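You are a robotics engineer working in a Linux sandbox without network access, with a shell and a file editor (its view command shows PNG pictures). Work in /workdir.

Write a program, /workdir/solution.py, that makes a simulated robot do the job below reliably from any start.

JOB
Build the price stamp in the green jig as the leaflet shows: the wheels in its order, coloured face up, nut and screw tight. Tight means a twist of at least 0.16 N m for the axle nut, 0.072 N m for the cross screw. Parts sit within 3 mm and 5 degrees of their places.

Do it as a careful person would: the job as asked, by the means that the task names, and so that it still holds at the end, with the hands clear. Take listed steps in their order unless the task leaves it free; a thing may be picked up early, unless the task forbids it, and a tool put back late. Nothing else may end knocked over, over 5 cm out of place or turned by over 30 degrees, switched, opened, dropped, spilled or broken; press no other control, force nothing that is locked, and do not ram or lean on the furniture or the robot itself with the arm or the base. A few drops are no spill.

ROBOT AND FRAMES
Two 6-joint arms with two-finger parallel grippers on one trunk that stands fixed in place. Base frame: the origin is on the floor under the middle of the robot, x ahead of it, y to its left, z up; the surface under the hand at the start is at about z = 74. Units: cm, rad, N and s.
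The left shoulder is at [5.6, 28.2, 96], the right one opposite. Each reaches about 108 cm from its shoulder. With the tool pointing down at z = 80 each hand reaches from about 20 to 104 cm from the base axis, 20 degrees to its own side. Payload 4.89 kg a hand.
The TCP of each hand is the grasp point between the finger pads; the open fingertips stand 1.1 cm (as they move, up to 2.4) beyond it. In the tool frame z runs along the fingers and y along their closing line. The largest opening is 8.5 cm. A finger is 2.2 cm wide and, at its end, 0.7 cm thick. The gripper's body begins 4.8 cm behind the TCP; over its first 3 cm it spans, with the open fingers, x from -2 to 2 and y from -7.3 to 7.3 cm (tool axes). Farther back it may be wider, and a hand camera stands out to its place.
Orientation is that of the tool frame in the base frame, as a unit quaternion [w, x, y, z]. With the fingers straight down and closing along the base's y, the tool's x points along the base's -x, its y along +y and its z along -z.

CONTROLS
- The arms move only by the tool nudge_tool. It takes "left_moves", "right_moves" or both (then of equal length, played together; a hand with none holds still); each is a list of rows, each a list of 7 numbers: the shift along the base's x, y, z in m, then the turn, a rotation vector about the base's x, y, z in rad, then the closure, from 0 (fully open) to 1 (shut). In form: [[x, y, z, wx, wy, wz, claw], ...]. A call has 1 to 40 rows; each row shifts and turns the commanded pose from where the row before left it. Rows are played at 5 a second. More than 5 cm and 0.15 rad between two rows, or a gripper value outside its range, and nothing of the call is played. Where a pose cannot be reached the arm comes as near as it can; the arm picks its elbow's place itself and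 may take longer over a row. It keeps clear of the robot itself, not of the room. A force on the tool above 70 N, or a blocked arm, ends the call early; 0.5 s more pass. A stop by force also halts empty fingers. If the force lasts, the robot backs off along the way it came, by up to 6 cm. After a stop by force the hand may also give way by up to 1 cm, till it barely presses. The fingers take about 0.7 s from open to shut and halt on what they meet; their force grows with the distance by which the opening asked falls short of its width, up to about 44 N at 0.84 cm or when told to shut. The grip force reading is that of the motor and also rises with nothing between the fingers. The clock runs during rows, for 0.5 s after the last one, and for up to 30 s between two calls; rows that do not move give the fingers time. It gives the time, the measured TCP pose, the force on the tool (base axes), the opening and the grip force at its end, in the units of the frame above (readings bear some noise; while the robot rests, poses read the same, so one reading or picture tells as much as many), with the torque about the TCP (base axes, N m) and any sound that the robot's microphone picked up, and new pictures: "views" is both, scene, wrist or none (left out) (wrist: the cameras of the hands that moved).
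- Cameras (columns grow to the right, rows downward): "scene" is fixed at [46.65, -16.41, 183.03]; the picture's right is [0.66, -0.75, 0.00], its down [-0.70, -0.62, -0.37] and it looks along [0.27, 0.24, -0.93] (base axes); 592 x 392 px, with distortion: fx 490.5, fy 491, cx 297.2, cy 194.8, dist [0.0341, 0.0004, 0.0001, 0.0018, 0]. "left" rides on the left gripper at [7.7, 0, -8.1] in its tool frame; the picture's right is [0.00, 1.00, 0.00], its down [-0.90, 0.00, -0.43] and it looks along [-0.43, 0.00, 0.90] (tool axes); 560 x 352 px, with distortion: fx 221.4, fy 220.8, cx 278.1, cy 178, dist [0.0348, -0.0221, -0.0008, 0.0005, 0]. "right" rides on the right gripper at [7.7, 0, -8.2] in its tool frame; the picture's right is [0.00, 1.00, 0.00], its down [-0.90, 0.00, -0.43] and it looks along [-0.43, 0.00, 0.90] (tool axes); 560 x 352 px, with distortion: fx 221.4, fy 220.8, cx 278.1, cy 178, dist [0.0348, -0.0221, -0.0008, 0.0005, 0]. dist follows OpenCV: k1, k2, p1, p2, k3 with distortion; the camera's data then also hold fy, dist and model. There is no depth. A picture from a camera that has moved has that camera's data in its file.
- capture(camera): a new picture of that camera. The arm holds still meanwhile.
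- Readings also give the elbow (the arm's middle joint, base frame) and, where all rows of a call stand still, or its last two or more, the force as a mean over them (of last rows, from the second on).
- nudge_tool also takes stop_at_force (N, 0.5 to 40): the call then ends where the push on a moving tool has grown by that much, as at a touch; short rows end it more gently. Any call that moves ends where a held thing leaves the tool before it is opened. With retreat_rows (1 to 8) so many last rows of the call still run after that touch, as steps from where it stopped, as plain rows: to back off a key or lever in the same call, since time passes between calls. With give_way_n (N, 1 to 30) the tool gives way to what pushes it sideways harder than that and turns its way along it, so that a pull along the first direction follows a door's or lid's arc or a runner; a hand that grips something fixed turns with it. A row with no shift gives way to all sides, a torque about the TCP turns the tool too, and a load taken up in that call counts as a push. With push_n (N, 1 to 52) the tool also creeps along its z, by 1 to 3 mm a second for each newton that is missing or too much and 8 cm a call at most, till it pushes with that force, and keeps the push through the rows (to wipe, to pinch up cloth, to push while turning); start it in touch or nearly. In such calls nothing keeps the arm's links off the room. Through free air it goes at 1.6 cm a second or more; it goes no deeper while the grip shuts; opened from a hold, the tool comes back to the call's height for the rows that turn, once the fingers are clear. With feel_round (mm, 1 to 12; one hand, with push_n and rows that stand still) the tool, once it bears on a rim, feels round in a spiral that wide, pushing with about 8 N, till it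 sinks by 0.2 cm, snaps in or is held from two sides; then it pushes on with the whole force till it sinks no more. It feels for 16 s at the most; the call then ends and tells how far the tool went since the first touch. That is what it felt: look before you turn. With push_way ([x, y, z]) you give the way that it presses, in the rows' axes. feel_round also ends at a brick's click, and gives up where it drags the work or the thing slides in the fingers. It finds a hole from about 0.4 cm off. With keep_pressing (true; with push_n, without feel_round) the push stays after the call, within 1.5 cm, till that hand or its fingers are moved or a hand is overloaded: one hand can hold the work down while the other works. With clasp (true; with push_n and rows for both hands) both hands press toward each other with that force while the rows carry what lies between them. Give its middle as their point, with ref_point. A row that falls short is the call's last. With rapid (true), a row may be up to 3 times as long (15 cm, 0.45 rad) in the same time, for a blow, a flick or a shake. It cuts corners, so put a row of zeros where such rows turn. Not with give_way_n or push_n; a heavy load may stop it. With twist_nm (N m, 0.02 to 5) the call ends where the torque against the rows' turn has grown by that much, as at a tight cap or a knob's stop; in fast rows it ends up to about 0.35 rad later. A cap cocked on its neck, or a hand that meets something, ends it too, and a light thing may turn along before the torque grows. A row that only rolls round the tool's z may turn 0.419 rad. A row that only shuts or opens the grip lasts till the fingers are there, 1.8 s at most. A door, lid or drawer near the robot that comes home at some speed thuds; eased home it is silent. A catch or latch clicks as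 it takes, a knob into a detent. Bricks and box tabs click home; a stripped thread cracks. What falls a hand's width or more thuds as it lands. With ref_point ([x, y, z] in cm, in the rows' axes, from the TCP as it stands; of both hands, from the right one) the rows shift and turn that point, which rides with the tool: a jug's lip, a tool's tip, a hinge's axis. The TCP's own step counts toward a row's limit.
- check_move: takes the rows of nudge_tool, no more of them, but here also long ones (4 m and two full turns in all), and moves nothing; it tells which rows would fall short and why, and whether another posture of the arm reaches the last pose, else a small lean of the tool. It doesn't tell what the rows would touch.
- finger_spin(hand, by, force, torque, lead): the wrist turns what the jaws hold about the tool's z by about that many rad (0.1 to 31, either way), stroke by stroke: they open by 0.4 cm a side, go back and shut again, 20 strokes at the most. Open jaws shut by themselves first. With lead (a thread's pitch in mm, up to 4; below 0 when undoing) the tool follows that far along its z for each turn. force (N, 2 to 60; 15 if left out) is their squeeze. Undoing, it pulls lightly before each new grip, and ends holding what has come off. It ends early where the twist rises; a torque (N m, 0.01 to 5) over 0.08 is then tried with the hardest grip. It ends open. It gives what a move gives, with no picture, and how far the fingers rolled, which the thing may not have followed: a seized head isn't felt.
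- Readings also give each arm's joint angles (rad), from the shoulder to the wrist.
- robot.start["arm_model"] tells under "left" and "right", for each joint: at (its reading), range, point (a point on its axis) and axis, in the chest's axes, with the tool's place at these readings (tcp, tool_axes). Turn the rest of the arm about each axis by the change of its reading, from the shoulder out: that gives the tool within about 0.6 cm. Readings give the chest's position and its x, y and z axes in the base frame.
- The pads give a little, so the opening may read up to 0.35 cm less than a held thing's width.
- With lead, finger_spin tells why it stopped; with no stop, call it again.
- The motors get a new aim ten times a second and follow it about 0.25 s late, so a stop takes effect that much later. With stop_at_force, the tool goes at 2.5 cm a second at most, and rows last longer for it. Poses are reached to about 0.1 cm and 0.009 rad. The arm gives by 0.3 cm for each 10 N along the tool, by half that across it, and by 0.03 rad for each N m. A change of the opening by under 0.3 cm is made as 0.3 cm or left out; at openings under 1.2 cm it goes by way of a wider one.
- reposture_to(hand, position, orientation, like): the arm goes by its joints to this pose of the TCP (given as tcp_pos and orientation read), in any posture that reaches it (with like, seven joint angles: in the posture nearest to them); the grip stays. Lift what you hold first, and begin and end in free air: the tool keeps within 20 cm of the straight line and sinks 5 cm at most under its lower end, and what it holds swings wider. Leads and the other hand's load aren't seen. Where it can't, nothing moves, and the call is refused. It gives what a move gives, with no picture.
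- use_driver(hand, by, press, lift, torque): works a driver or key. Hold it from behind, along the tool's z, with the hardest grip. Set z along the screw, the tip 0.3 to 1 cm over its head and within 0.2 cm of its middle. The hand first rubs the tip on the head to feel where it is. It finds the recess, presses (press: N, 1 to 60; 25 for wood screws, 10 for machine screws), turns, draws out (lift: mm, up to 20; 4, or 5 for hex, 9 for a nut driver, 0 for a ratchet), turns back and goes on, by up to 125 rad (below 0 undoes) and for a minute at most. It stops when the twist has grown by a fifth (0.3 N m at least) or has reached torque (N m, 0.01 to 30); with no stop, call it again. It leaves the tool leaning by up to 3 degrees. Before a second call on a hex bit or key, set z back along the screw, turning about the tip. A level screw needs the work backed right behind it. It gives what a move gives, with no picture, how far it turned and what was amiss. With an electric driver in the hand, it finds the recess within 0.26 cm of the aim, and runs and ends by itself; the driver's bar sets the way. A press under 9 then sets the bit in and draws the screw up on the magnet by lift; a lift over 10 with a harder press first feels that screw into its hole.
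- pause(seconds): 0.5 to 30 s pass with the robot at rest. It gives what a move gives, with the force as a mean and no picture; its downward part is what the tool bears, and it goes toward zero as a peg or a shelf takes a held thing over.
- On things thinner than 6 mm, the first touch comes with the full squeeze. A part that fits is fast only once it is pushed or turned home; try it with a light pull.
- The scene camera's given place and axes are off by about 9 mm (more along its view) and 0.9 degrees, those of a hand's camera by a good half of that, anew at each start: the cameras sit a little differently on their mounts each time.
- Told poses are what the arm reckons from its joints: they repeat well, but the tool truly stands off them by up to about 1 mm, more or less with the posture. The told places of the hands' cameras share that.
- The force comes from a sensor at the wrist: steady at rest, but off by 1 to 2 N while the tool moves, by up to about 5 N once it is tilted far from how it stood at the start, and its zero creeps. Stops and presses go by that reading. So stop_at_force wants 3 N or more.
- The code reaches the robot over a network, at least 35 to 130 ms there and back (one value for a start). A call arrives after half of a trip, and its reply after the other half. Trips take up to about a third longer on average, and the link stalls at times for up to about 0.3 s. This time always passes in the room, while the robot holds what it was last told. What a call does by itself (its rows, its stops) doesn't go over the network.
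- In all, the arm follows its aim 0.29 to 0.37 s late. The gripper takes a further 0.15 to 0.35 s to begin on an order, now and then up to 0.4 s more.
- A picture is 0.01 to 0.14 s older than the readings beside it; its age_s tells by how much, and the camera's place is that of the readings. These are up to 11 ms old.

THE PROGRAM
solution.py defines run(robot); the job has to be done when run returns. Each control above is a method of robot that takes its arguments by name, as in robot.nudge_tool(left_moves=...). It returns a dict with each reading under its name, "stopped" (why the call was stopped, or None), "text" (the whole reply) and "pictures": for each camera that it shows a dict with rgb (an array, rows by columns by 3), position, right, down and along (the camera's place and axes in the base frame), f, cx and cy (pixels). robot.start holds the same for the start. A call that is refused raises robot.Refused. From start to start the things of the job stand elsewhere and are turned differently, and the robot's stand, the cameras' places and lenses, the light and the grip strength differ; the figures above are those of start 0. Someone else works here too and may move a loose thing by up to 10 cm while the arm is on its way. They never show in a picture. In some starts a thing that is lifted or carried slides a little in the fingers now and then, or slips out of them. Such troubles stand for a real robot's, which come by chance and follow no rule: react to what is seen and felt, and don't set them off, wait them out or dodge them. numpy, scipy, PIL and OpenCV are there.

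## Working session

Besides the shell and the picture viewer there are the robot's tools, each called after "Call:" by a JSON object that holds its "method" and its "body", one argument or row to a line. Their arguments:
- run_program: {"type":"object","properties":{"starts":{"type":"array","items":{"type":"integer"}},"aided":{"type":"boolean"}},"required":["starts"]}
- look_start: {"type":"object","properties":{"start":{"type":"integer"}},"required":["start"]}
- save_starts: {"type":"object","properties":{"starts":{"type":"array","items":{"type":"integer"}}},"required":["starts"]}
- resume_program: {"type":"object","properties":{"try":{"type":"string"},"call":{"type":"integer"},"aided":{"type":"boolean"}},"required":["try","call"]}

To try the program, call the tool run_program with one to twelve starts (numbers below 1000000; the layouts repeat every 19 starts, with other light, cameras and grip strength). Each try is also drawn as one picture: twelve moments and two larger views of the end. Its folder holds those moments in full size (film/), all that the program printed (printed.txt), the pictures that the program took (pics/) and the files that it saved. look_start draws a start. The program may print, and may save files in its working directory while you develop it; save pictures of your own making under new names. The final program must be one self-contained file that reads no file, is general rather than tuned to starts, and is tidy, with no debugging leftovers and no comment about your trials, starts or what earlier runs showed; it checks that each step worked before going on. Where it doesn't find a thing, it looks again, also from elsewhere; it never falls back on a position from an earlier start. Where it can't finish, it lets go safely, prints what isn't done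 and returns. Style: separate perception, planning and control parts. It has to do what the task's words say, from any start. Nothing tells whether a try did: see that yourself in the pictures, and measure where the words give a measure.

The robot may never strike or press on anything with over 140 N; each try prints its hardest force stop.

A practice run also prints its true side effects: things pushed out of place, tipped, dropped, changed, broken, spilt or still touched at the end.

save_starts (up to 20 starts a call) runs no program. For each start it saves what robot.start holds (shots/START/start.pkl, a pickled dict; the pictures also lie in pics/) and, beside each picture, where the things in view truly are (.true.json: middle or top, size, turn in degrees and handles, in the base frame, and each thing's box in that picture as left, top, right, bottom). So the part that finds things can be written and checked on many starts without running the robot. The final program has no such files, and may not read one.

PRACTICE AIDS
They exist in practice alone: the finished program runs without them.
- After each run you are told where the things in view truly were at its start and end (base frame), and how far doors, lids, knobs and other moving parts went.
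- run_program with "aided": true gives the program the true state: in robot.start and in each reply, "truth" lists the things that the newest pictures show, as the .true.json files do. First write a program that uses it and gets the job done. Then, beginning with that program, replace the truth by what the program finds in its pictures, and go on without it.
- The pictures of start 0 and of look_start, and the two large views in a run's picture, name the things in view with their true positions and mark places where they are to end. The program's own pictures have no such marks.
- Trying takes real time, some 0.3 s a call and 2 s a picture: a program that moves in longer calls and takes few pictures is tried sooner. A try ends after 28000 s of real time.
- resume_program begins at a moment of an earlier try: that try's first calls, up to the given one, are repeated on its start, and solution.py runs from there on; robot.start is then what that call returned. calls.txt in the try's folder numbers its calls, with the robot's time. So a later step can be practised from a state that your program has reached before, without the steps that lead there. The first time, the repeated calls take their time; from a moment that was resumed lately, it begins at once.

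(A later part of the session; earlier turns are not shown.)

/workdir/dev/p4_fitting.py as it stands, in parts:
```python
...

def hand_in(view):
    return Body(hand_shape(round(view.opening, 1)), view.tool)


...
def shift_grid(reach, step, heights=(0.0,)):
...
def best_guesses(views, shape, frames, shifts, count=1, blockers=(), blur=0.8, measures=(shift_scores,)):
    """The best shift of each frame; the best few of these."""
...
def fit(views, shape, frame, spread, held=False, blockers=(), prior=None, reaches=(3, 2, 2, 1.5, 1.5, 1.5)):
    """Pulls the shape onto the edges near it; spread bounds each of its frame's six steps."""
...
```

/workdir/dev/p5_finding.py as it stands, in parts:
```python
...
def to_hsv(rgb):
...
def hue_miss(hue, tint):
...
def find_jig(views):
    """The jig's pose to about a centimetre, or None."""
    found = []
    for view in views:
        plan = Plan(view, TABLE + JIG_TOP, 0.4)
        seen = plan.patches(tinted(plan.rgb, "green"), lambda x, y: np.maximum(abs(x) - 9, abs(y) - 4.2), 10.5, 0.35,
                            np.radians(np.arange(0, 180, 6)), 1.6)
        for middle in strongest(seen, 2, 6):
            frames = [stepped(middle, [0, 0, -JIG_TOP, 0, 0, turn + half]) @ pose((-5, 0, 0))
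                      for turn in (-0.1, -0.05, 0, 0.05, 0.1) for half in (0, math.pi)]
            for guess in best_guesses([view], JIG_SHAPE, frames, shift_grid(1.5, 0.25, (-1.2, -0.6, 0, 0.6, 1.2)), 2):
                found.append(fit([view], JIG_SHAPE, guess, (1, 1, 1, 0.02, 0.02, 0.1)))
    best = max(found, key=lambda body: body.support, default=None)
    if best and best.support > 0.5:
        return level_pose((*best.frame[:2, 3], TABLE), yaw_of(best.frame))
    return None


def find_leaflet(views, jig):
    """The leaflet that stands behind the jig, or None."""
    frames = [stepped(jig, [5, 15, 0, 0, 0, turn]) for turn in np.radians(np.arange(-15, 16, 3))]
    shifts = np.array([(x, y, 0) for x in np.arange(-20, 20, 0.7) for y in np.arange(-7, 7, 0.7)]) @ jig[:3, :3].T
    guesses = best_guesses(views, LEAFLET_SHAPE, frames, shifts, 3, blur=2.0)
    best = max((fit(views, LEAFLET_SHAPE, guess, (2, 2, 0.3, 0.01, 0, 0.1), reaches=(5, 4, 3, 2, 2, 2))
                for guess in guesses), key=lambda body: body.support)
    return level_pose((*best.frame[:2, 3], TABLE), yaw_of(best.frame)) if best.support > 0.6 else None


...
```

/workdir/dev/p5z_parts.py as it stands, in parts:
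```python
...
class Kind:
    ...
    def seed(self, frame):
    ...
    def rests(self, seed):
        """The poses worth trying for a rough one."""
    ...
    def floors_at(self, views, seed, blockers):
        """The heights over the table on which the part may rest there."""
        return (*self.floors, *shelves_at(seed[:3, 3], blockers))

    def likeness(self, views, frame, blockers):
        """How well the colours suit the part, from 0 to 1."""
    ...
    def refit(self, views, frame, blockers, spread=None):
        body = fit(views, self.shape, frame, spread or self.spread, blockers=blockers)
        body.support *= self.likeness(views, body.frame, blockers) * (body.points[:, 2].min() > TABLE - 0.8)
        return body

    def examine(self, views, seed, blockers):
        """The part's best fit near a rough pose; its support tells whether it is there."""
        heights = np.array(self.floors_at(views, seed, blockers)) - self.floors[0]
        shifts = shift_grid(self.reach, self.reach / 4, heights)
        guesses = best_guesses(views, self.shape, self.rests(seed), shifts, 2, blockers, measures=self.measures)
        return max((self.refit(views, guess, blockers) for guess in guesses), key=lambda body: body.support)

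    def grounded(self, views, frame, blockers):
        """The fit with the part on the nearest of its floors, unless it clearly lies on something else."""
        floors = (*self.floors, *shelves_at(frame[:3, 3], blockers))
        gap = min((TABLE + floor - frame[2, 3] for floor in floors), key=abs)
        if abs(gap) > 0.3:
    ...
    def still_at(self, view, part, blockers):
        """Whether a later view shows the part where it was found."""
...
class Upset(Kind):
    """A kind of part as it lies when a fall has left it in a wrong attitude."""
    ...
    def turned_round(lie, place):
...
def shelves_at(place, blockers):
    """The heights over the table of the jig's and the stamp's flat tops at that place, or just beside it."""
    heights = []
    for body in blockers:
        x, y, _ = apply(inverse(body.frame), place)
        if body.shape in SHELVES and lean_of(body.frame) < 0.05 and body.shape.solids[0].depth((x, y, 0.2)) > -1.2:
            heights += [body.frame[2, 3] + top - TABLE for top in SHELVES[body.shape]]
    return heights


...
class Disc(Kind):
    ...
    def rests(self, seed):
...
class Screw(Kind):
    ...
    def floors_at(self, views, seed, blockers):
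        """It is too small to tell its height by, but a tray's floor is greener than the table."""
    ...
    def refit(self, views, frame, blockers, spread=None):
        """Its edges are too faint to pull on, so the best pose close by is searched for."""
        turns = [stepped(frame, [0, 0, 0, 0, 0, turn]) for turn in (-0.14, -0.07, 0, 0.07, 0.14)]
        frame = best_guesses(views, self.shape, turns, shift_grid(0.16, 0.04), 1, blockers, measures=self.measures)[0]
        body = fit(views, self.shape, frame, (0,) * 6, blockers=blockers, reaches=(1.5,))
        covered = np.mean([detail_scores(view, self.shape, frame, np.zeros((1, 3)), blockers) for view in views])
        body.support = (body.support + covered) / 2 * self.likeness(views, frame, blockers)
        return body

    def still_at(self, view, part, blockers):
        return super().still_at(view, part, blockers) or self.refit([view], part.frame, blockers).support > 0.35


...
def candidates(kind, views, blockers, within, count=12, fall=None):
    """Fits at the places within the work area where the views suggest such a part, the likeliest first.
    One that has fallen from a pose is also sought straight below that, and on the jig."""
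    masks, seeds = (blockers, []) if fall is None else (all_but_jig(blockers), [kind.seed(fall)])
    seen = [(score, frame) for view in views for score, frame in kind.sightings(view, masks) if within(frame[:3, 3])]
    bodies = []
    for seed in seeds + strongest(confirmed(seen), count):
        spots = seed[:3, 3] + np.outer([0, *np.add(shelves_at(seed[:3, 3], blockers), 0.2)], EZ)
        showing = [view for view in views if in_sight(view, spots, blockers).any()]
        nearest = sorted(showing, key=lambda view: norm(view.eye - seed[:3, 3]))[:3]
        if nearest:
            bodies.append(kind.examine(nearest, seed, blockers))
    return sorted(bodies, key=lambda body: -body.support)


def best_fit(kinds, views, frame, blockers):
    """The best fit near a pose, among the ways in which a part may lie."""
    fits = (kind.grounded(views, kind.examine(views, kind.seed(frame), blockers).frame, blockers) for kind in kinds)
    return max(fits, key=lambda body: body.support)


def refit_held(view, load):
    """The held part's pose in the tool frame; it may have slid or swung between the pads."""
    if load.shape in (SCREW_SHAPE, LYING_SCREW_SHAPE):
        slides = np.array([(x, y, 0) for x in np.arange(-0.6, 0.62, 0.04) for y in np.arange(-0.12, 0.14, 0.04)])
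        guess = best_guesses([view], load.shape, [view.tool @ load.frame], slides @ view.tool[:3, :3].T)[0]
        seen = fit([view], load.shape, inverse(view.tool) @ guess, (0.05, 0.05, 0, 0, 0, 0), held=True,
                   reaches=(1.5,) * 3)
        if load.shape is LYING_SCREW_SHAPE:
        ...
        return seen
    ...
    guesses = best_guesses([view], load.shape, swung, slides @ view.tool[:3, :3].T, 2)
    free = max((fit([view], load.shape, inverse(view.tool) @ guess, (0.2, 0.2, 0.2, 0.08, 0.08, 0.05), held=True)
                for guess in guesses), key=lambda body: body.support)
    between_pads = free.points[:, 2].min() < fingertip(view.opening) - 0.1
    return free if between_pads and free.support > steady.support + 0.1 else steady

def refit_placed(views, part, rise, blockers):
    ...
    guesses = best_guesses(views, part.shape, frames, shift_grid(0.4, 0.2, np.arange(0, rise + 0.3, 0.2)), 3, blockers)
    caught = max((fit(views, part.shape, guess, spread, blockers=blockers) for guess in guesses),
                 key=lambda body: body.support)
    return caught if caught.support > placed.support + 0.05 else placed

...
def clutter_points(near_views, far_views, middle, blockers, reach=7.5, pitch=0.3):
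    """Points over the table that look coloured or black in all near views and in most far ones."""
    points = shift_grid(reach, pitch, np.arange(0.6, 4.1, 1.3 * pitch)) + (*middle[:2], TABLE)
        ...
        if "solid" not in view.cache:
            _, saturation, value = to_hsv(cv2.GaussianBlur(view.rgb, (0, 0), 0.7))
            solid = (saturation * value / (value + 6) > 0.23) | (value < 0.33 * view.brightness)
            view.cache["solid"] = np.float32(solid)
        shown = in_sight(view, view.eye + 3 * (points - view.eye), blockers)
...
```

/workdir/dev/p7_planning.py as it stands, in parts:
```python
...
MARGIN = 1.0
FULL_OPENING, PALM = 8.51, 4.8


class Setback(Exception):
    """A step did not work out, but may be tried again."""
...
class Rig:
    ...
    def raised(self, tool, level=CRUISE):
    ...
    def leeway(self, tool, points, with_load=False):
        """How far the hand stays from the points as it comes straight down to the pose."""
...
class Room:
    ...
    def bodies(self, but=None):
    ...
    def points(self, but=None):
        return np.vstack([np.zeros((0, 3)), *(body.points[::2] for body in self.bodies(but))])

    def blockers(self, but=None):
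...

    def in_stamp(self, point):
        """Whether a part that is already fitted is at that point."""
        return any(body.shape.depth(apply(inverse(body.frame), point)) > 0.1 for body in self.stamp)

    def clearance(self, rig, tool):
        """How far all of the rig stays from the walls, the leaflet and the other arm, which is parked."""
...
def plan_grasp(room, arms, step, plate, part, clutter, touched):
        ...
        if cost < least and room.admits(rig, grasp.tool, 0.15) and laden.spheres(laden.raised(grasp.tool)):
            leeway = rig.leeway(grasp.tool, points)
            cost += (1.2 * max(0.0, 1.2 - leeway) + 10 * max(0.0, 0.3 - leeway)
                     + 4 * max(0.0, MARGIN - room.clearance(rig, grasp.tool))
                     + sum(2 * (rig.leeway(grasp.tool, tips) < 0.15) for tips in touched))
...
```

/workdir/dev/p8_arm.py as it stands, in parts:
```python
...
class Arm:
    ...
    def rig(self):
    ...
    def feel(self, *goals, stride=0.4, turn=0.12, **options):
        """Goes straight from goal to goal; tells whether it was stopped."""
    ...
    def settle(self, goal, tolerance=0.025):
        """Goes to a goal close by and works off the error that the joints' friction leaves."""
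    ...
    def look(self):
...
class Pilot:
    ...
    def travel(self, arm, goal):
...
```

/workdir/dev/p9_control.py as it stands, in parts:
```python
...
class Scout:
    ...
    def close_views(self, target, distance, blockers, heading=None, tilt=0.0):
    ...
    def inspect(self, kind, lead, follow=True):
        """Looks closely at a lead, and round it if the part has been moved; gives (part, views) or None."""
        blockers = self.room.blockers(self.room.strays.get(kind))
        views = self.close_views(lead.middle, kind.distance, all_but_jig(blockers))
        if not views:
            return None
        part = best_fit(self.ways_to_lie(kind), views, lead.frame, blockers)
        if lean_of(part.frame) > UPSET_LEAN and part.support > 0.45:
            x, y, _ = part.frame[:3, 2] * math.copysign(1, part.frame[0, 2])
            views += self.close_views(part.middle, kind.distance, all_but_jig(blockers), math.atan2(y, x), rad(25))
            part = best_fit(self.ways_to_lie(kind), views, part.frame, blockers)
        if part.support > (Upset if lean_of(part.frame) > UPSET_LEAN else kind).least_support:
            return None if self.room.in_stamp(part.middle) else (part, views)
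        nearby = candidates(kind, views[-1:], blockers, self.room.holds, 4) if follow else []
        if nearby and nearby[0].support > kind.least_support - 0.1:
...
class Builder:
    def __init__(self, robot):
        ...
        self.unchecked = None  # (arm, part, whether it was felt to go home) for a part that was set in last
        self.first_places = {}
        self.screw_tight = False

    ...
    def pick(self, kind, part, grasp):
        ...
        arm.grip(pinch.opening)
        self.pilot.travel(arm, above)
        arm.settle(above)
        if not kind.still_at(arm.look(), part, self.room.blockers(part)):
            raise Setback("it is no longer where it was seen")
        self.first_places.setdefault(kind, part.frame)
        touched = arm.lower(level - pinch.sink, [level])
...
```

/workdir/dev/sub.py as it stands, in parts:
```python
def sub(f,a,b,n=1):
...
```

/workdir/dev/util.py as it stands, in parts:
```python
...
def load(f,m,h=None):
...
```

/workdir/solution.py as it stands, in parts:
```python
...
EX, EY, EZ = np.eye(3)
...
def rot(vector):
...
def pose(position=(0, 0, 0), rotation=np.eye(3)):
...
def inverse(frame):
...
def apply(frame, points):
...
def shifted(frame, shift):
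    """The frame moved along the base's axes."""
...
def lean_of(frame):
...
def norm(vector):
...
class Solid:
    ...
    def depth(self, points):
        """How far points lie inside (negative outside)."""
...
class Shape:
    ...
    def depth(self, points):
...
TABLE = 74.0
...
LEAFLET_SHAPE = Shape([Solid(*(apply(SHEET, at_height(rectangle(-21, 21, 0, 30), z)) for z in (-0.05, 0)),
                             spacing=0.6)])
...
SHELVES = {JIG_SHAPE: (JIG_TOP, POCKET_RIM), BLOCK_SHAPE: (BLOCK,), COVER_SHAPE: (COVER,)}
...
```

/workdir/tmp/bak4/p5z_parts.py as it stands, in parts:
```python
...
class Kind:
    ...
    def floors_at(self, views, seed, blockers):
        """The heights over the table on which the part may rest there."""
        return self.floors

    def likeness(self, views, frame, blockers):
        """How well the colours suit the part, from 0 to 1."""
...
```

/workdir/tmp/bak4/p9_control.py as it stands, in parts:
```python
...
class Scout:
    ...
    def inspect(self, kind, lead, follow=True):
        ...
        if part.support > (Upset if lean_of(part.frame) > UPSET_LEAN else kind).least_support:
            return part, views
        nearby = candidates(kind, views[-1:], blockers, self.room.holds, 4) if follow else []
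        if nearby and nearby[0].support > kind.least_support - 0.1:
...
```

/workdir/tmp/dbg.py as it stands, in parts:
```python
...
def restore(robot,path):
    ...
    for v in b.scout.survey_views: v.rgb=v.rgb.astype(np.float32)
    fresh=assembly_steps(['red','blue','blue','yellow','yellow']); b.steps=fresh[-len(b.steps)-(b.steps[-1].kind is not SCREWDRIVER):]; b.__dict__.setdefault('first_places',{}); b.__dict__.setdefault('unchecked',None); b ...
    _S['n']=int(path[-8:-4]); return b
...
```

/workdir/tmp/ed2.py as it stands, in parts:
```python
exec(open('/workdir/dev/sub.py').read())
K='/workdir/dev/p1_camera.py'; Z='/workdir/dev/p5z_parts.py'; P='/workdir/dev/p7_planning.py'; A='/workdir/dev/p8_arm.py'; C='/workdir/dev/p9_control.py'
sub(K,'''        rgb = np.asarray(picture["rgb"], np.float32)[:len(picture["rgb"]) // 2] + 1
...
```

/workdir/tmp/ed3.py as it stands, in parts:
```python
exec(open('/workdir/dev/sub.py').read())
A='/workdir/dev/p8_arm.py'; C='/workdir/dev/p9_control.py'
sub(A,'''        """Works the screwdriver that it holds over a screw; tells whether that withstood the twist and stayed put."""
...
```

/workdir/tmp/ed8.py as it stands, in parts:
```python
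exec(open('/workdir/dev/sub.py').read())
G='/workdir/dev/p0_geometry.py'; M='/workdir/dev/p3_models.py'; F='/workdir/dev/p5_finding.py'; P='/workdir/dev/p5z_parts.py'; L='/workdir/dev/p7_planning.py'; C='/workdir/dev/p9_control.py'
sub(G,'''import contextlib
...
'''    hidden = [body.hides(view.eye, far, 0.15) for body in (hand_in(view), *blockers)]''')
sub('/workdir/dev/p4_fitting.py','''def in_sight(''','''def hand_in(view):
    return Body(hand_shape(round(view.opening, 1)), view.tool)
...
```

```bash
cd /workdir; mkdir -p tmp/bak5; cp dev/p*.py tmp/bak5/; cat dev/util.py; cat tmp/v2.py; tmp/dl.sh 047_start{0,1,2,3,4,5,6,7,8,9,10,11} | cut -c1-170
```

```text
import pickle,glob,sys,os,json
_src=''.join(open(f).read() for f in sorted(glob.glob('/workdir/dev/p[0-9]*_*.py')))
open('/workdir/tmp/_all.py','w').write(_src)
exec(compile(_src,'/workdir/tmp/_all.py','exec'))
np.set_printoptions(precision=3,suppress=True,linewidth=170)
def qpose(r,h):
    q=r[h+'_orientation']; return pose(r[h+'_tcp_pos'],Rotation.from_quat([q[1],q[2],q[3],q[0]]).as_matrix())
def mounts(start):
    s=pickle.load(open(f'/workdir/shots/{start}/start.pkl','rb'))
    return {h:Mount(qpose(s,h),s['pictures'][h]) for h in ('left','right')}
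def load(f,m,h=None):
    d=pickle.load(open(f,'rb')); L=d['last']
    h=h or min(('left','right'),key=lambda h:norm(np.array(L[h+'_tcp_pos'])-d['position']))
    return View(d,m,L[h+'_tcp_pos'],L[h+'_opening'])
def grid(ims,cols,out):
    H=max(i.shape[0] for i in ims);W=max(i.shape[1] for i in ims)
    ims=[np.clip(i,0,255).astype(np.uint8) for i in ims]
    ims=[np.dstack([i]*3) if i.ndim==2 else i for i in ims]
    ims=[cv2.copyMakeBorder(i,0,H-i.shape[0],0,W-i.shape[1],0) for i in ims]
    while len(ims)%cols: ims.append(ims[0]*0)
    cv2.imwrite(out,np.vstack([np.hstack(ims[i:i+cols]) for i in range(0,len(ims),cols)])[:,:,::-1])
def ortho(v,F,xr,yr,res,ticks=True):
    "plane z=0 of frame F; x to the right, y up"
    xs=np.arange(xr[0],xr[1],res); ys=np.arange(yr[1],yr[0],-res)
    X,Y=np.meshgrid(xs,ys)
    im=sample(v.rgb,v.project(apply(F,np.stack([X,Y,0*X],-1))),cv2.INTER_CUBIC)
    return im
def overlay(v,bodies,size=440,held=False,pad=10,gain=1.0,half=None):
    uvs=[]
    for b in bodies:
        F=v.tool@b.frame if held else b.frame
        p,_=seen_outline(v,b.shape,F); uvs.append(v.project(apply(F,p)))
    uv=np.vstack(uvs)
    if len(uv)==0: uv=v.project(apply(F,b.shape.corners))
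    c=(uv.min(0)+uv.max(0))/2; h=half or (uv.max(0)-uv.min(0)).max()/2+pad; k=size/2/h
    im=cv2.warpAffine(v.rgb*gain,np.array([[k,0,size/2-k*c[0]],[0,k,size/2-k*c[1]]]),(size,size),flags=cv2.INTER_CUBIC)
    im=np.clip(im,0,255).astype(np.uint8)
    for p in (uv-c)*k+size/2: cv2.circle(im,tuple(np.round(p).astype(int).tolist()),1,(255,0,255),-1)
    return np.ascontiguousarray(im[::-1,::-1])
def show(F): return '%s yaw %.2f lean %.2f'%(F[:3,3],np.degrees(yaw_of(F)),np.degrees(lean_of(F)))
def ld(f):
    d=pickle.load(open(f,'rb')); v=View.__new__(View); m=Mount.__new__(Mount); m.true=d['true']; m.told=d['told']
    v.rgb=d['rgb'].astype(np.float32); v.mount=m; v.size=np.array(v.rgb.shape[1::-1]); v.cache={}
    for k in ('tool','opening','focal','centre','dist'): setattr(v,k,d[k])
    v.brightness=float(np.median(v.rgb[:v.size[1]*2//3:4,::4])); v.load=d.get('load'); v.truth=d.get('truth')
    return v
def run_views(folder,tag='',ms=None):
    s=pickle.load(open(folder+'/start.pkl','rb'))
    ms=ms or {h:Mount(qpose(s,h),s['pictures'][h]) for h in ('left','right')}
    out=[]
    for f in sorted(glob.glob(folder+'/v[0-9]*_%s*.pkl'%tag)):
        d=pickle.load(open(f,'rb')); h=d['hand']; L=d['last']
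        v=View(d,ms[h],L[h+'_tcp_pos'],L[h+'_opening']); v.hand=h; v.truth=d.get('truth') or []; v.tag=os.path.basename(f)[5:-4]; v.file=f; out.append(v)
    return out,ms,s
def folder_of(S): return glob.glob('/workdir/runs/01[45]_start%d'%S)[0]
def truth_of(S):
    seen={}
    for f in sorted(glob.glob(f'/workdir/shots/{S}/pics/*.true.json')):
        for t in json.load(open(f))['things']: seen[(t['name'],tuple(t['centre']))]=t
    return list(seen.values())
def calibrated(S):
    vs,ms,s=run_views(folder_of(S)); c=pickle.load(open('/workdir/tmp/cal.pkl','rb'))[S]
    for h in ms: ms[h].true=c[h][0]
    return vs,c['left'][1],s
# v2.py RUN:n ... : grid of saved views (cropped centre, enlarged) -> tmp/a.png
exec(open('/workdir/dev/util.py').read())
ims=[]
for a in sys.argv[1:]:
    r,n=a.split(':'); v=ld('/workdir/runs/%s/w%04d.pkl'%(r,int(n)))
    im=np.ascontiguousarray((v.rgb*140/v.brightness)[::-1,::-1][40:300,130:430]); im=cv2.resize(im,None,fx=1.3,fy=1.3,interpolation=cv2.INTER_CUBIC)
    im=np.clip(im,0,255).astype(np.uint8); cv2.putText(im,a[4:],(5,330),0,0.5,(255,255,0),1); ims.append(im)
grid(ims,min(len(ims),4),'/workdir/tmp/a.png')
== 047_start0
96 axle plate hover [ 2.29 -0.05 8.06] ok n1 g1 p0 [80.04 8.89 75.18] y-90.7 l0.0 s0.84 [105, 107] | [80.0, 6.6, 79.5] y-91.0 l0
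119 axle plate [11.08 -3.82 15.21] ok n16 g3 p1 [ 72.26 -13.72 75.25] y-90.0 l0.0 s0.52 [129, 131] | [72.3, -16.0, 75.5] y-90.0 l0
242 axle plate [ 8.44 1.75 15.23] ok n15 g3 p2 [ 72.27 -13.72 75.25] y-90.0 l0.0 s0.52 [252, 254] | [72.3, -16.0, 75.5] y-90.0 l0
359 axle plate hover [2.32 0. 8.01] ok n1 g1 p0 [79.98 8.76 75.18] y-90.2 l0.0 s0.79 [368, 370] | [79.9, 6.4, 79.5] y-90.0 l0
382 axle plate [ 3.48 1.54 15.27] ok n8 g2 p0 [74.85 -5.68 76.14] y-0.1 l94.6 s0.36 [391, 393] | [78.6, -8.4, 74.3] y-65.0 l80
483 handle block [10.18 -4.04 14. ] ok n3 g2 p0 [ 69.4 -12.92 76.46] y50.1 l90.0 s0.92 [492, 494] | [69.1, -8.5, 76.0] y50.0 l90
531 handle block [-5.83 -6.2 14.04] ok n5 g3 p0 [69.67 12.03 76.38] y-92.7 l89.9 s0.90 [539, 541] | [66.5, 9.1, 75.9] y-93.0 l90
612 handle block [ 2.22 -4.28 14.03] ok n4 g2 p0 [56.45 13.94 75.64] y138.8 l93.4 s0.14 [621, 623] | [54.4, 20.3, 74.4] y-22.0 l0
670 handle block hover [7.38 0.04 7.8 ] ok n1 g1 p0 [79.84 2.63 75.52] y-89.0 l10.0 s0.88 [679, 681] | [79.8, -1.0, 78.0] y-89.0 l10
694 handle block hover [7.39 0.1 7.8 ] ok n4 g1 p0 [79.45 4.57 75.55] y-88.2 l5.0 s0.47 [703, 705] | [79.8, 1.0, 78.5] y-89.0 l7
== 047_start1
94 axle plate [ 8.69 -4.22 15.24] ok n1 g1 p0 [68.08 10. 74. ] y-81.1 l0.0 s0.76 [103, 105] | [68.4, 7.7, 78.2] y-81.0 l0
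114 axle plate [ 9.4 -4.31 15.23] ok n12 g3 p0 [69.37 -6.32 75.2 ] y-91.2 l0.0 s0.52 [123, 125] | [69.3, -8.6, 75.5] y-91.0 l0
222 axle plate hover [ 2.19 -0.03 7.91] ok n1 g1 p0 [74.63 14.02 75.18] y-90.4 l0.0 s0.77 [231, 233] | [74.6, 11.6, 79.5] y-90.0 l0
246 axle plate hover [2.34 0.03 7.96] ok n1 g1 p0 [76.37 14.07 75.18] y-102.4 l0.0 s0.81 [255, 257] | [75.8, 11.8, 79.5] y-103.0 l0
270 axle plate hover [2.24 0.03 7.87] FAIL n38 g0 p0 [74.87 13.74 74. ] y-89.8 l0.0 s0.43 [279, 281] | [74.8, 11.3, 79.4] y-90.0 l3
== 047_start2
168 handle block hover [7.35 0.07 7.79] ok n1 g1 p0 [70.24 6.3 75.32] y-90.2 l11.7 s0.76 [177, 179] | [70.2, 2.5, 77.7] y-90.0 l12
191 handle block [-6.34 -3.52 14.09] ok n3 g2 p0 [61.97 17.78 76.34] y-50.5 l90.1 s0.67 [200, 202] | [61.6, 13.4, 75.9] y-50.0 l90
240 handle block [ 4.25 1.51 13.93] ok n18 g7 p3 [81.19 8.47 76.56] y-127.9 l92.1 s0.48 [249, 251] | [81.5, 4.0, 76.4] y-125.0 l129
477 handle block [ 5.88 -4.37 14.01] ok n4 g2 p0 [ 59.47 -18.79 74.47] y-73.4 l15.4 s0.04 [486, 488] | [61.1, -28.1, 76.1] y-78.0 l0
533 handle block hover [7.32 0.01 7.85] ok n6 g3 p0 [ 62.86 -29.94 75.92] y92.0 l95.4 s0.30 [542, 544] | [61.1, -28.1, 76.1] y-78.0 l0
614 handle block [-1.04 -3.64 14.04] ok n3 g2 p0 [46.04 18.71 75.3 ] y-69.8 l89.9 s0.65 [622, 624] | [50.0, 16.7, 75.4] y-70.0 l90
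660 handle block [ 8.74 -6.22 14. ] ok n5 g2 p0 [ 62.15 -30.35 75.51] y80.3 l93.3 s0.30 [672, 674] | [61.1, -28.1, 76.1] y-78.0 l0
720 handle block hover [ 7.47 -0.01 7.76] ok n3 g1 p0 [ 62.2 -30.66 75.2 ] y79.8 l91.6 s0.30 [730, 732] | [61.1, -28.1, 76.1] y-78.0 l0
== 047_start3
124 handle block [11.85 -1.31 14.02] ok n4 g2 p0 [ 63.92 -29.25 80.42] y89.6 l160.9 s0.27 [133, 135] | [63.1, -28.1, 76.1] y-92.0 l0
182 handle block hover [ 7.38 -0.01 7.87] ok n1 g1 p0 [69.49 1.42 75.21] y-78.7 l11.3 s0.70 [191, 193] | [70.2, -2.2, 77.7] y-78.0 l12
204 handle block [-0.68 3.73 14.14] ok n5 g3 p0 [84. 2.27 80.35] y-92.4 l162.4 s0.79 [213, 215] | [84.0, 0.2, 76.5] y-92.0 l162
285 handle block [-4.25 -1.77 14.1 ] ok n3 g2 p0 [77.72 11.62 75.38] y157.2 l83.5 s0.63 [294, 296] | [73.7, 10.0, 76.3] y157.0 l95
336 handle block [12.8 -3.2 14. ] ok n7 g4 p1 [75.98 1.4 75.15] y-114.4 l88.2 s0.76 [345, 347] | [77.5, -2.8, 75.4] y-114.0 l90
439 handle block [-2.44 2.09 14.01] ok n7 g4 p1 [74.44 7. 76.23] y-14.6 l91.4 s0.57 [448, 450] | [78.3, 9.2, 75.8] y-15.0 l88
547 handle block [-1.49 1.29 14.04] ok n5 g3 p0 [71.24 17.46 75.37] y30.2 l80.0 s0.67 [556, 558] | [75.6, 16.4, 75.7] y30.0 l80
623 handle block [11.16 -6.25 14.07] ok n2 g1 p0 [62.19 -3.55 76.56] y-70.9 l90.2 s0.74 [632, 634] | [66.2, -5.5, 76.0] y-71.0 l90
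== 047_start4
153 red wheel [ 3.29 2.19 11.47] ok n1 g1 p0 [87.77 4.26 74. ] y2.4 l0.0 s0.67 [162, 164] | [87.7, 4.3, 74.4] y-106.0 l0
175 red wheel [ 2.58 3.52 11.51] FAIL n10 g0 p0 [71.23 4.56 83.86] y-54.9 l89.2 s0.41 [184, 186] | [74.8, 6.2, 79.2] y-90.0 l0
319 spacer [ 8.93 -4.62 11.49] ok n1 g1 p0 [62.16 -5.56 74. ] y43.1 l0.0 s0.89 [328, 330] | [62.1, -5.5, 74.2] y-13.0 l0
343 spacer [-4.82 1.46 11.12] ok n1 g1 p0 [76.37 15.84 74. ] y20.3 l0.0 s0.89 [352, 354] | [76.3, 15.8, 74.2] y-16.0 l0
364 spacer [-6.25 0.46 11.17] FAIL n7 g13 p3 [81.48 39.24 75.3 ] y22.9 l0.0 s0.88 [373, 375] | [81.4, 39.2, 75.5] y-90.0 l0
806 blue wheel [ 0.32 0.51 11.5 ] ok n1 g1 p0 [84.05 6.75 74. ] y24.1 l0.0 s0.91 [815, 817] | [83.9, 6.7, 74.4] y-83.0 l0
830 blue wheel [-1.2 -1.01 11.44] FAIL n10 g14 p0 [75.7 16.01 75.43] y-52.5 l162.5 s0.94 [839, 841] | [75.6, 16.1, 75.0] y52.0 l163
1286 spacer [ 2.46 -3.81 11.52] ok n3 g3 p0 [61.6 1.64 74. ] y20.8 l0.0 s0.84 [1295, 1297] | [61.5, 1.7, 74.2] y71.0 l0
1338 spacer [ 7.13 1.84 11.13] ok n1 g1 p0 [81.26 0.66 74. ] y5.7 l0.0 s0.87 [1347, 1349] | [81.2, 0.7, 74.2] y97.0 l180
== 047_start5
154 red wheel [ 7.92 -3.96 11.42] ok n7 g3 p0 [ 56.55 -27.38 76.19] y86.7 l161.0 s0.46 [164, 166] | [56.5, -30.3, 76.1] y-90.0 l0
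237 red wheel [ 1.83 1.13 11.46] ok n1 g1 p0 [81.16 -0.92 74. ] y15.9 l0.0 s0.97 [246, 248] | [81.1, -0.9, 74.4] y-164.0 l0
261 red wheel [ 4.02 -2.62 11.43] ok n5 g3 p0 [59.26 4.12 74.79] y83.8 l179.6 s0.98 [270, 272] | [59.2, 4.1, 74.4] y-96.0 l180
404 spacer [-1.65 -1.66 11.48] ok n1 g1 p0 [77.35 34.92 75.3 ] y16.4 l0.0 s0.86 [413, 415] | [77.4, 34.9, 75.5] y-92.0 l0
428 spacer [15.26 -2.26 11.58] ok n1 g1 p0 [73.56 -8.76 74. ] y4.0 l0.0 s0.92 [437, 439] | [73.6, -8.7, 74.2] y-16.0 l180
449 spacer hover [ 3.01 0.14 10.23] ok n1 g1 p0 [76.89 23.31 75.3 ] y16.3 l0.0 s0.87 [458, 460] | [76.9, 23.4, 75.5] y-92.0 l0
506 blue wheel hover [ 2.97 0.18 10.48] ok n6 g2 p0 [77.23 17.52 75.9 ] y-52.9 l91.8 s0.35 [515, 517] | [76.7, 17.6, 75.5] y-92.0 l0
571 blue wheel hover [ 3.02 0.11 10.48] FAIL n12 g0 p0 [73.95 3.47 75.57] y-173.6 l84.7 s0.14 [580, 582] | [69.9, 1.1, 78.5] y-90.0 l0
725 spacer [-3.86 -1.26 11.52] FAIL n15 g14 p8 [66.11 9.92 74.96] y22.8 l0.0 s0.85 [734, 736] | [66.1, 9.9, 75.3] y156.0 l10
== 047_start6
175 red wheel hover [ 2.9 0.1 10.56] FAIL n5 g0 p0 [ 54.4 -37.84 75.3 ] y-125.0 l163.5 s0.20 [234, 236] | [58.3, -33.2, 76.1] y-92.0 l0
293 spacer [10.37 -5.3 11.56] ok n1 g1 p0 [71.33 28.37 75.3 ] y17.5 l0.0 s0.86 [302, 304] | [71.4, 28.4, 75.5] y-90.0 l0
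317 spacer [13.44 2.15 11.54] ok n1 g1 p0 [67.52 -9.88 75.18] y-61.7 l0.0 s0.85 [325, 327] | [67.5, -9.9, 75.4] y150.0 l7
340 spacer [ 7.23 -0.99 11.27] ok n4 g7 p3 [ 44.96 -14.48 74. ] y3.7 l0.0 s0.78 [349, 351] | [44.9, -14.5, 74.2] y-23.0 l180
928 blue wheel [-0.99 -3.04 11.51] ok n1 g1 p0 [59.26 3.89 74.5 ] y18.5 l0.0 s0.58 [937, 939] | [59.4, 3.9, 75.1] y22.0 l19
950 blue wheel [ 9.83 -4.15 11.47] FAIL n10 g14 p0 [50.15 -6.75 74.78] y63.5 l179.9 s0.94 [959, 961] | [50.2, -6.7, 74.4] y-153.0 l180
== 047_start7
154 cover plate [ 5.03 -5.39 11.25] FAIL n20 g0 p0 [71.45 -1.28 74.95] y-121.0 l0.0 s0.52 [163, 165] | [70.3, -3.3, 75.1] y-119.0 l163
334 axle nut hover [-0.09 3.07 10.75] ok n1 g1 p0 [87.13 3.69 74. ] y38.2 l0.0 s0.67 [344, 346] | [87.2, 3.6, 74.7] y-86.0 l0
358 axle nut [16.39 -0.81 11.69] ok n1 g1 p0 [ 73.88 -12.97 74.5 ] y57.8 l0.0 s0.82 [366, 368] | [73.9, -12.9, 75.2] y-126.0 l3
378 axle nut hover [-0.05 2.98 10.73] ok n24 g2 p2 [89.84 3.71 74.32] y-159.8 l50.6 s0.59 [388, 391] | [89.0, 3.5, 75.0] y145.0 l29
621 axle nut [-3. -2.54 11.66] ok n2 g1 p0 [71.28 18.12 75.74] y36.8 l179.7 s0.89 [630, 632] | [71.3, 18.1, 75.2] y10.0 l180
== 047_start8
178 cover plate hover [ 2.22 -3.49 10.41] ok n2 g2 p0 [51.9 3.69 74. ] y-99.0 l0.0 s0.89 [187, 189] | [51.6, 1.4, 74.2] y-99.0 l180
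220 cover plate [11.9 -1.27 11.18] FAIL n35 g0 p0 [ 57.58 -11.52 74.5 ] y-3.4 l0.0 s0.61 [229, 231] | [59.9, -11.6, 74.8] y-3.0 l22
462 axle nut [-3.48 -3.04 11.68] ok n2 g2 p0 [63.16 13.21 74.5 ] y27.9 l0.0 s0.81 [472, 474] | [63.3, 13.1, 75.3] y158.0 l5
504 axle nut [ 4.55 0.17 11.74] FAIL n36 g0 p0 [74.98 -2.33 74.61] y152.3 l88.4 s0.43 [513, 515] | [73.7, -1.7, 74.4] y87.0 l0
== 047_start9
179 cover plate [ 0.24 -0.33 11.35] ok n1 g1 p0 [62.44 7.46 74. ] y-49.9 l0.0 s0.79 [188, 190] | [64.0, 5.7, 74.2] y-50.0 l180
200 cover plate [-0.35 0.94 11.23] FAIL n24 g4 p3 [71.92 -4.12 74.5 ] y-89.6 l0.0 s0.74 [209, 211] | [74.8, -4.0, 78.5] y-89.0 l0
434 axle nut [ 8.13 -2.5 11.7 ] FAIL n14 g14 p12 [72.33 -4.64 74.95] y20.7 l0.0 s0.85 [443, 445] | [72.3, -4.7, 75.7] y122.0 l0
== 047_start10
168 screwdriver [11.82 -5.85 12.74] ok n2 g2 p0 [58.88 0.97 74. ] y90.4 l1.3 s0.64 [177, 179] | [59.2, 1.0, 75.4] y-82.0 l78
215 screwdriver [13.36 -5.55 12.69] ok n1 g1 p0 [59.24 -3.44 74. ] y135.2 l0.4 s0.74 [224, 226] | [59.3, -3.4, 75.6] y-44.0 l0
239 screwdriver [11.57 -2.26 12.69] FAIL n14 g14 p14 [60.54 -8.07 74. ] y109.0 l0.4 s0.58 [248, 250] | [60.3, -8.3, 76.1] y-76.0 l159
480 cross screw [ 8.43 -2.24 11.47] FAIL n0 g0 p0 
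== 047_start11
152 screwdriver [ 1.76 3.88 12.68] ok n1 g1 p0 [79.85 1.58 74. ] y52.6 l0.2 s0.61 [160, 162] | [79.5, 1.8, 75.4] y-132.0 l100
176 screwdriver [12.97 -3.65 12.7 ] ok n1 g1 p0 [46.91 10.14 74. ] y50.4 l0.4 s0.67 [186, 188] | [47.2, 9.9, 75.4] y-123.0 l78
202 screwdriver [ 0.65 -3.26 12.64] ok n2 g2 p0 [66.25 8.4 75.18] y87.8 l0.8 s0.58 [210, 212] | [66.6, 8.4, 76.4] y-84.0 l78
381 cross screw [ 7.67 -2.66 11.53] ok n5 g3 p1 [66.83 10.84 75.93] y-171.7 l99.3 s0.72 [389, 391] | [67.2, 10.9, 75.9] y73.0 l180
452 cross screw [15.33 1.92 11.37] ok n1 g1 p0 [71.75 2.97 74. ] y91.0 l0.0 s0.71 [462, 465] | [71.8, 3.1, 74.3] y-146.0 l80
478 cross screw [-1.9 -6.28 11.43] ok n8 g7 p1 [64.55 19.54 74. ] y150.0 l0.0 s0.67 [487, 489] | [64.5, 19.6, 74.3] y-123.0 l80
615 cross screw [ 8.78 -3.5 11.46] ok n2 g2 p0 [62.51 13.01 74. ] y102.0 l0.0 s0.68 [623, 626] | [62.6, 12.9, 74.3] y179.0 l80
665 cross screw [-3.02 -0.66 11.45] ok n3 g2 p1 [69.45 26.7 74.86] y115.2 l98.8 s0.66 [673, 676] | [69.6, 26.4, 74.9] y-30.0 l180
```

```bash
cd /workdir; cat > tmp/ed9.py <<'E'
exec(open('/workdir/dev/sub.py').read())
P='/workdir/dev/p5z_parts.py'
sub(P,'''        return (*self.floors, *shelves_at(seed[:3, 3], blockers))

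    def likeness''','''        return self.floors

    def likeness''')
sub(P,'''        """The heights over the table on which the part may rest there."""''','''        """The heights over the table on which the part may rest there, other than the jig and the stamp."""''')
sub(P,'''        body.support *= self.likeness(views, body.frame, blockers) * (body.points[:, 2].min() > TABLE - 0.8)
        return body

    def examine(self, views, seed, blockers):
        """The part's best fit near a rough pose; its support tells whether it is there."""
        heights = np.array(self.floors_at(views, seed, blockers)) - self.floors[0]
        shifts = shift_grid(self.reach, self.reach / 4, heights)
        guesses = best_guesses(views, self.shape, self.rests(seed), shifts, 2, blockers, measures=self.measures)
        return max((self.refit(views, guess, blockers) for guess in guesses), key=lambda body: body.support)

    def grounded(self, views, frame, blockers):
        """The fit with the part on the nearest of its floors, unless it clearly lies on something else."""
        floors = (*self.floors, *shelves_at(frame[:3, 3], blockers))
''','''        body.support *= self.likeness(views, body.frame, blockers) * has_room(body, blockers)
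        return body

    def guesses(self, views, seed, floors, blockers):
        """The best few poses near a rough one, on floors that lie close above each other."""
        frames = [shifted(frame, EZ * (floors[0] - self.floors[0])) for frame in self.rests(seed)]
        shifts = shift_grid(self.reach, self.reach / 4, np.subtract(floors, floors[0]))
        return best_guesses(views, self.shape, frames, shifts, 2, blockers, measures=self.measures)

    def examine(self, views, seed, blockers):
        """The part's best fit near a rough pose; its support tells whether it is there."""
        levels = (self.floors_at(views, seed, blockers), *shelves_at(seed[:3, 3], blockers))
        return strongest_fit(self.refit(views, guess, blockers)
                             for floors in levels for guess in self.guesses(views, seed, floors, blockers))

    def propped(self, views, part, blockers):
        """The fit of a fallen part, which may have come to lean on something."""
        pivot, tilts = part.middle * (1, 1, 0) + EZ * part.points[:, 2].min(), np.radians((-20, -10, 0, 10, 20))
        frames = [pose(pivot, rot((x, y, 0))) @ shifted(part.frame, -pivot) for x in tilts for y in tilts]
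        guesses = best_guesses(views, self.shape, frames, shift_grid(0.8, 0.2, np.arange(-0.6, 1.3, 0.3)), 3, blockers)
        leaning = strongest_fit(self.refit(views, guess, blockers, Upset.spread) for guess in guesses)
        return leaning if leaning.support > part.support + 0.1 else part

    def grounded(self, views, frame, blockers):
        """The fit with the part on the nearest of its floors, unless it clearly lies on something else."""
        floors = np.hstack([self.floors, *shelves_at(frame[:3, 3], blockers)])
''')
sub(P,'''    def examine(self, views, seed, blockers):
        shifts, guesses = shift_grid(self.reach, self.reach / 4, self.floors_at(views, seed, blockers)), []
        for lie in self.lies:
            frames = self.turned_round(lie, seed[:3, 3])
            guesses += best_guesses(views, self.shape, frames, shifts, 3, blockers, measures=self.measures)
        return max((self.refit(views, guess, blockers) for guess in guesses), key=lambda body: body.support)
''','''    def guesses(self, views, seed, floors, blockers):
        shifts, guesses = shift_grid(self.reach, self.reach / 4, np.subtract(floors, floors[0])), []
        for lie in self.lies:
            frames = self.turned_round(shifted(lie, EZ * floors[0]), seed[:3, 3])
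            guesses += best_guesses(views, self.shape, frames, shifts, 3, blockers, measures=self.measures)
        return guesses
''')
sub(P,'''    """The heights over the table of the jig's and the stamp's flat tops at that place, or just beside it."""
    heights = []
    for body in blockers:
        x, y, _ = apply(inverse(body.frame), place)
        if body.shape in SHELVES and lean_of(body.frame) < 0.05 and body.shape.solids[0].depth((x, y, 0.2)) > -1.2:
            heights += [body.frame[2, 3] + top - TABLE for top in SHELVES[body.shape]]
    return heights
''','''    """For the jig and each part at that place, or just beside it: the heights of its flat tops over the table."""
    shelves = []
    for body in blockers:
        x, y, _ = apply(inverse(body.frame), place)
        if body.shape in SHELVES and lean_of(body.frame) < 0.05 and body.shape.solids[0].depth((x, y, 0.2)) > -1.2:
            shelves.append([body.frame[2, 3] + top - TABLE for top in SHELVES[body.shape]])
    return shelves


def has_room(part, blockers):
    """Whether a fit lies neither under the table nor inside another thing."""
    return (part.points[:, 2].min() > TABLE - 0.8
            and all(body.shape.depth(apply(inverse(body.frame), part.middle)) < 0.1 for body in blockers))
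''')
sub(P,'''        body.support = (body.support + covered) / 2 * self.likeness(views, frame, blockers)
        return body
''','''        body.support = (body.support + covered) / 2 * self.likeness(views, frame, blockers)
        return body

    def propped(self, views, part, blockers):
        return part
''')
sub(P,'''np.outer([0, *np.add(shelves_at(seed[:3, 3], blockers), 0.2)], EZ)''','''np.outer([0, *(max(tops) + 0.2 for tops in shelves_at(seed[:3, 3], blockers))], EZ)''')
sub(P,'''def best_fit(kinds, views, frame, blockers):
    """The best fit near a pose, among the ways in which a part may lie."""
    fits = (kind.grounded(views, kind.examine(views, kind.seed(frame), blockers).frame, blockers) for kind in kinds)
    return max(fits, key=lambda body: body.support)
''','''def best_fit(ways, views, frame, blockers, fallen=False):
    """The best fit near a pose, among the ways in which a part may lie."""
    fits = []
    for way in ways:
        part = way.grounded(views, way.examine(views, way.seed(frame), blockers).frame, blockers)
        fits.append(way.propped(views, part, blockers) if fallen and 0.3 < part.support < 0.8 else part)
    return strongest_fit(fits)
''')
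sub(P,'''    free = max((fit([view], load.shape, inverse(view.tool) @ guess, (0.2, 0.2, 0.2, 0.08, 0.08, 0.05), held=True)
                for guess in guesses), key=lambda body: body.support)
''','''    free = strongest_fit(fit([view], load.shape, inverse(view.tool) @ guess, (0.2, 0.2, 0.2, 0.08, 0.08, 0.05), True)
                         for guess in guesses)
''')
sub(P,'''    caught = max((fit(views, part.shape, guess, spread, blockers=blockers) for guess in guesses),
                 key=lambda body: body.support)
''','''    caught = strongest_fit(fit(views, part.shape, guess, spread, blockers=blockers) for guess in guesses)
''')
sub(P,'''    """Points over the table that look coloured or black in all near views and in most far ones."""''','''    """Points over the table that look black or coloured, other than green, in all near views and most far ones."""''')
sub(P,'''            _, saturation, value = to_hsv(cv2.GaussianBlur(view.rgb, (0, 0), 0.7))
            solid = (saturation * value / (value + 6) > 0.23) | (value < 0.33 * view.brightness)
''','''            hue, saturation, value = to_hsv(cv2.GaussianBlur(view.rgb, (0, 0), 0.7))
            solid = np.where(saturation * value / (value + 6) > 0.23, hue_miss(hue, "green") > 35,
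                             value < 0.33 * view.brightness)
''')
F='/workdir/dev/p4_fitting.py'
sub(F,'''def hand_in(view):''','''def strongest_fit(bodies):
    return max(bodies, key=lambda body: body.support, default=None)


def hand_in(view):''')
G='/workdir/dev/p5_finding.py'
sub(G,'''    best = max(found, key=lambda body: body.support, default=None)
''','''    best = strongest_fit(found)
''')
sub(G,'''    best = max((fit(views, LEAFLET_SHAPE, guess, (2, 2, 0.3, 0.01, 0, 0.1), reaches=(5, 4, 3, 2, 2, 2))
                for guess in guesses), key=lambda body: body.support)
''','''    best = strongest_fit(fit(views, LEAFLET_SHAPE, guess, (2, 2, 0.3, 0.01, 0, 0.1), reaches=(5, 4, 3, 2, 2, 2))
                         for guess in guesses)
''')
L='/workdir/dev/p7_planning.py'
sub(L,'''    def in_stamp(self, point):
        """Whether a part that is already fitted is at that point."""
        return any(body.shape.depth(apply(inverse(body.frame), point)) > 0.1 for body in self.stamp)

''','')
sub(L,'''        return np.vstack([np.zeros((0, 3)), *(body.points[::2] for body in self.bodies(but))])
''','''        edges = [body.points[::2] for body in self.bodies(but)]
        return np.vstack([apply(self.jig.frame, JIG_CORE), *edges]) if edges else np.zeros((0, 3))
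''')
sub(L,'''FULL_OPENING, PALM = 8.51, 4.8
''','''FULL_OPENING, PALM = 8.51, 4.8
JIG_CORE = np.mgrid[-3.6:13.7:0.6, -3.6:3.7:0.6, 0.6:0.7].reshape(3, -1).T
''')
sub(L,'''            leeway = rig.leeway(grasp.tool, points)
            cost += (1.2 * max(0.0, 1.2 - leeway) + 10 * max(0.0, 0.3 - leeway)
''','''            leeway, under_table = rig.leeway(grasp.tool, points), (rig.raised(grasp.tool, TABLE) - grasp.tool)[2, 3]
            cost += (1.2 * max(0.0, 1.2 - leeway) + 10 * max(0.0, 0.3 - leeway) + 10 * max(0.0, under_table - 0.1)
''')
C='/workdir/dev/p9_control.py'
sub(C,'''        blockers = self.room.blockers(self.room.strays.get(kind))
        views = self.close_views(lead.middle''','''        blockers, fallen = self.room.blockers(self.room.strays.get(kind)), kind in self.falls
        views = self.close_views(lead.middle''')
sub(C,'''views, lead.frame, blockers)
        if lean_of''','''views, lead.frame, blockers, fallen)
        if lean_of''')
sub(C,'''views, part.frame, blockers)
        if part.support > (Upset''','''views, part.frame, blockers, fallen)
        if part.support > (Upset''')
sub(C,'''            return None if self.room.in_stamp(part.middle) else (part, views)
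''','''            return part, views
''')
sub(C,'''        self.pilot.travel(arm, above)
        arm.settle(above)
        if not kind.still_at(arm.look(), part, self.room.blockers(part)):
            raise Setback("it is no longer where it was seen")
''','''        if arm.feel(above, stride=0.5, stop_at_force=8):
            return False
        arm.settle(above)
        found_twice = self.missed and norm(self.missed.middle - part.middle) < 0.3
        if not kind.still_at(arm.look(), part, self.room.blockers(part)) and not found_twice:
            self.missed = part
            raise Setback("it is no longer where it was seen")
''')
sub(C,'''        self.first_places = {}
''','''        self.missed = None  # the last part that did not show from just above it
        self.first_places = {}
''')
E
python3 tmp/ed9.py; sed -i "s/b.__dict__.setdefault('unchecked',None);/b.__dict__.setdefault('unchecked',None); b.__dict__.setdefault('missed',None);/" tmp/dbg.py; dev/mk.sh; awk 'length>120' solution.py; grep -n "super().floors_at" dev/*.py; sed -n '/def travel/,/def view_from/p' dev/p8_arm.py
```

```text
dev/p5z_parts.py:309:            return super().floors_at(views, seed, blockers)
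    def travel(self, arm, goal):
        for other in self.arms:
            if other is not arm:
                self.park(other)
        self.busy.add(arm)
        *across, last = self.room.route(arm.rig, arm.tool, goal)
        if across[-1][2, 3] < last[2, 3] + 1.5:
            arm.move(*across, last)
        else:
            arm.move(*across)
            arm.move(last, stride=0.5, stop_at_force=8)

    def view_from(self, arm, tool):
```

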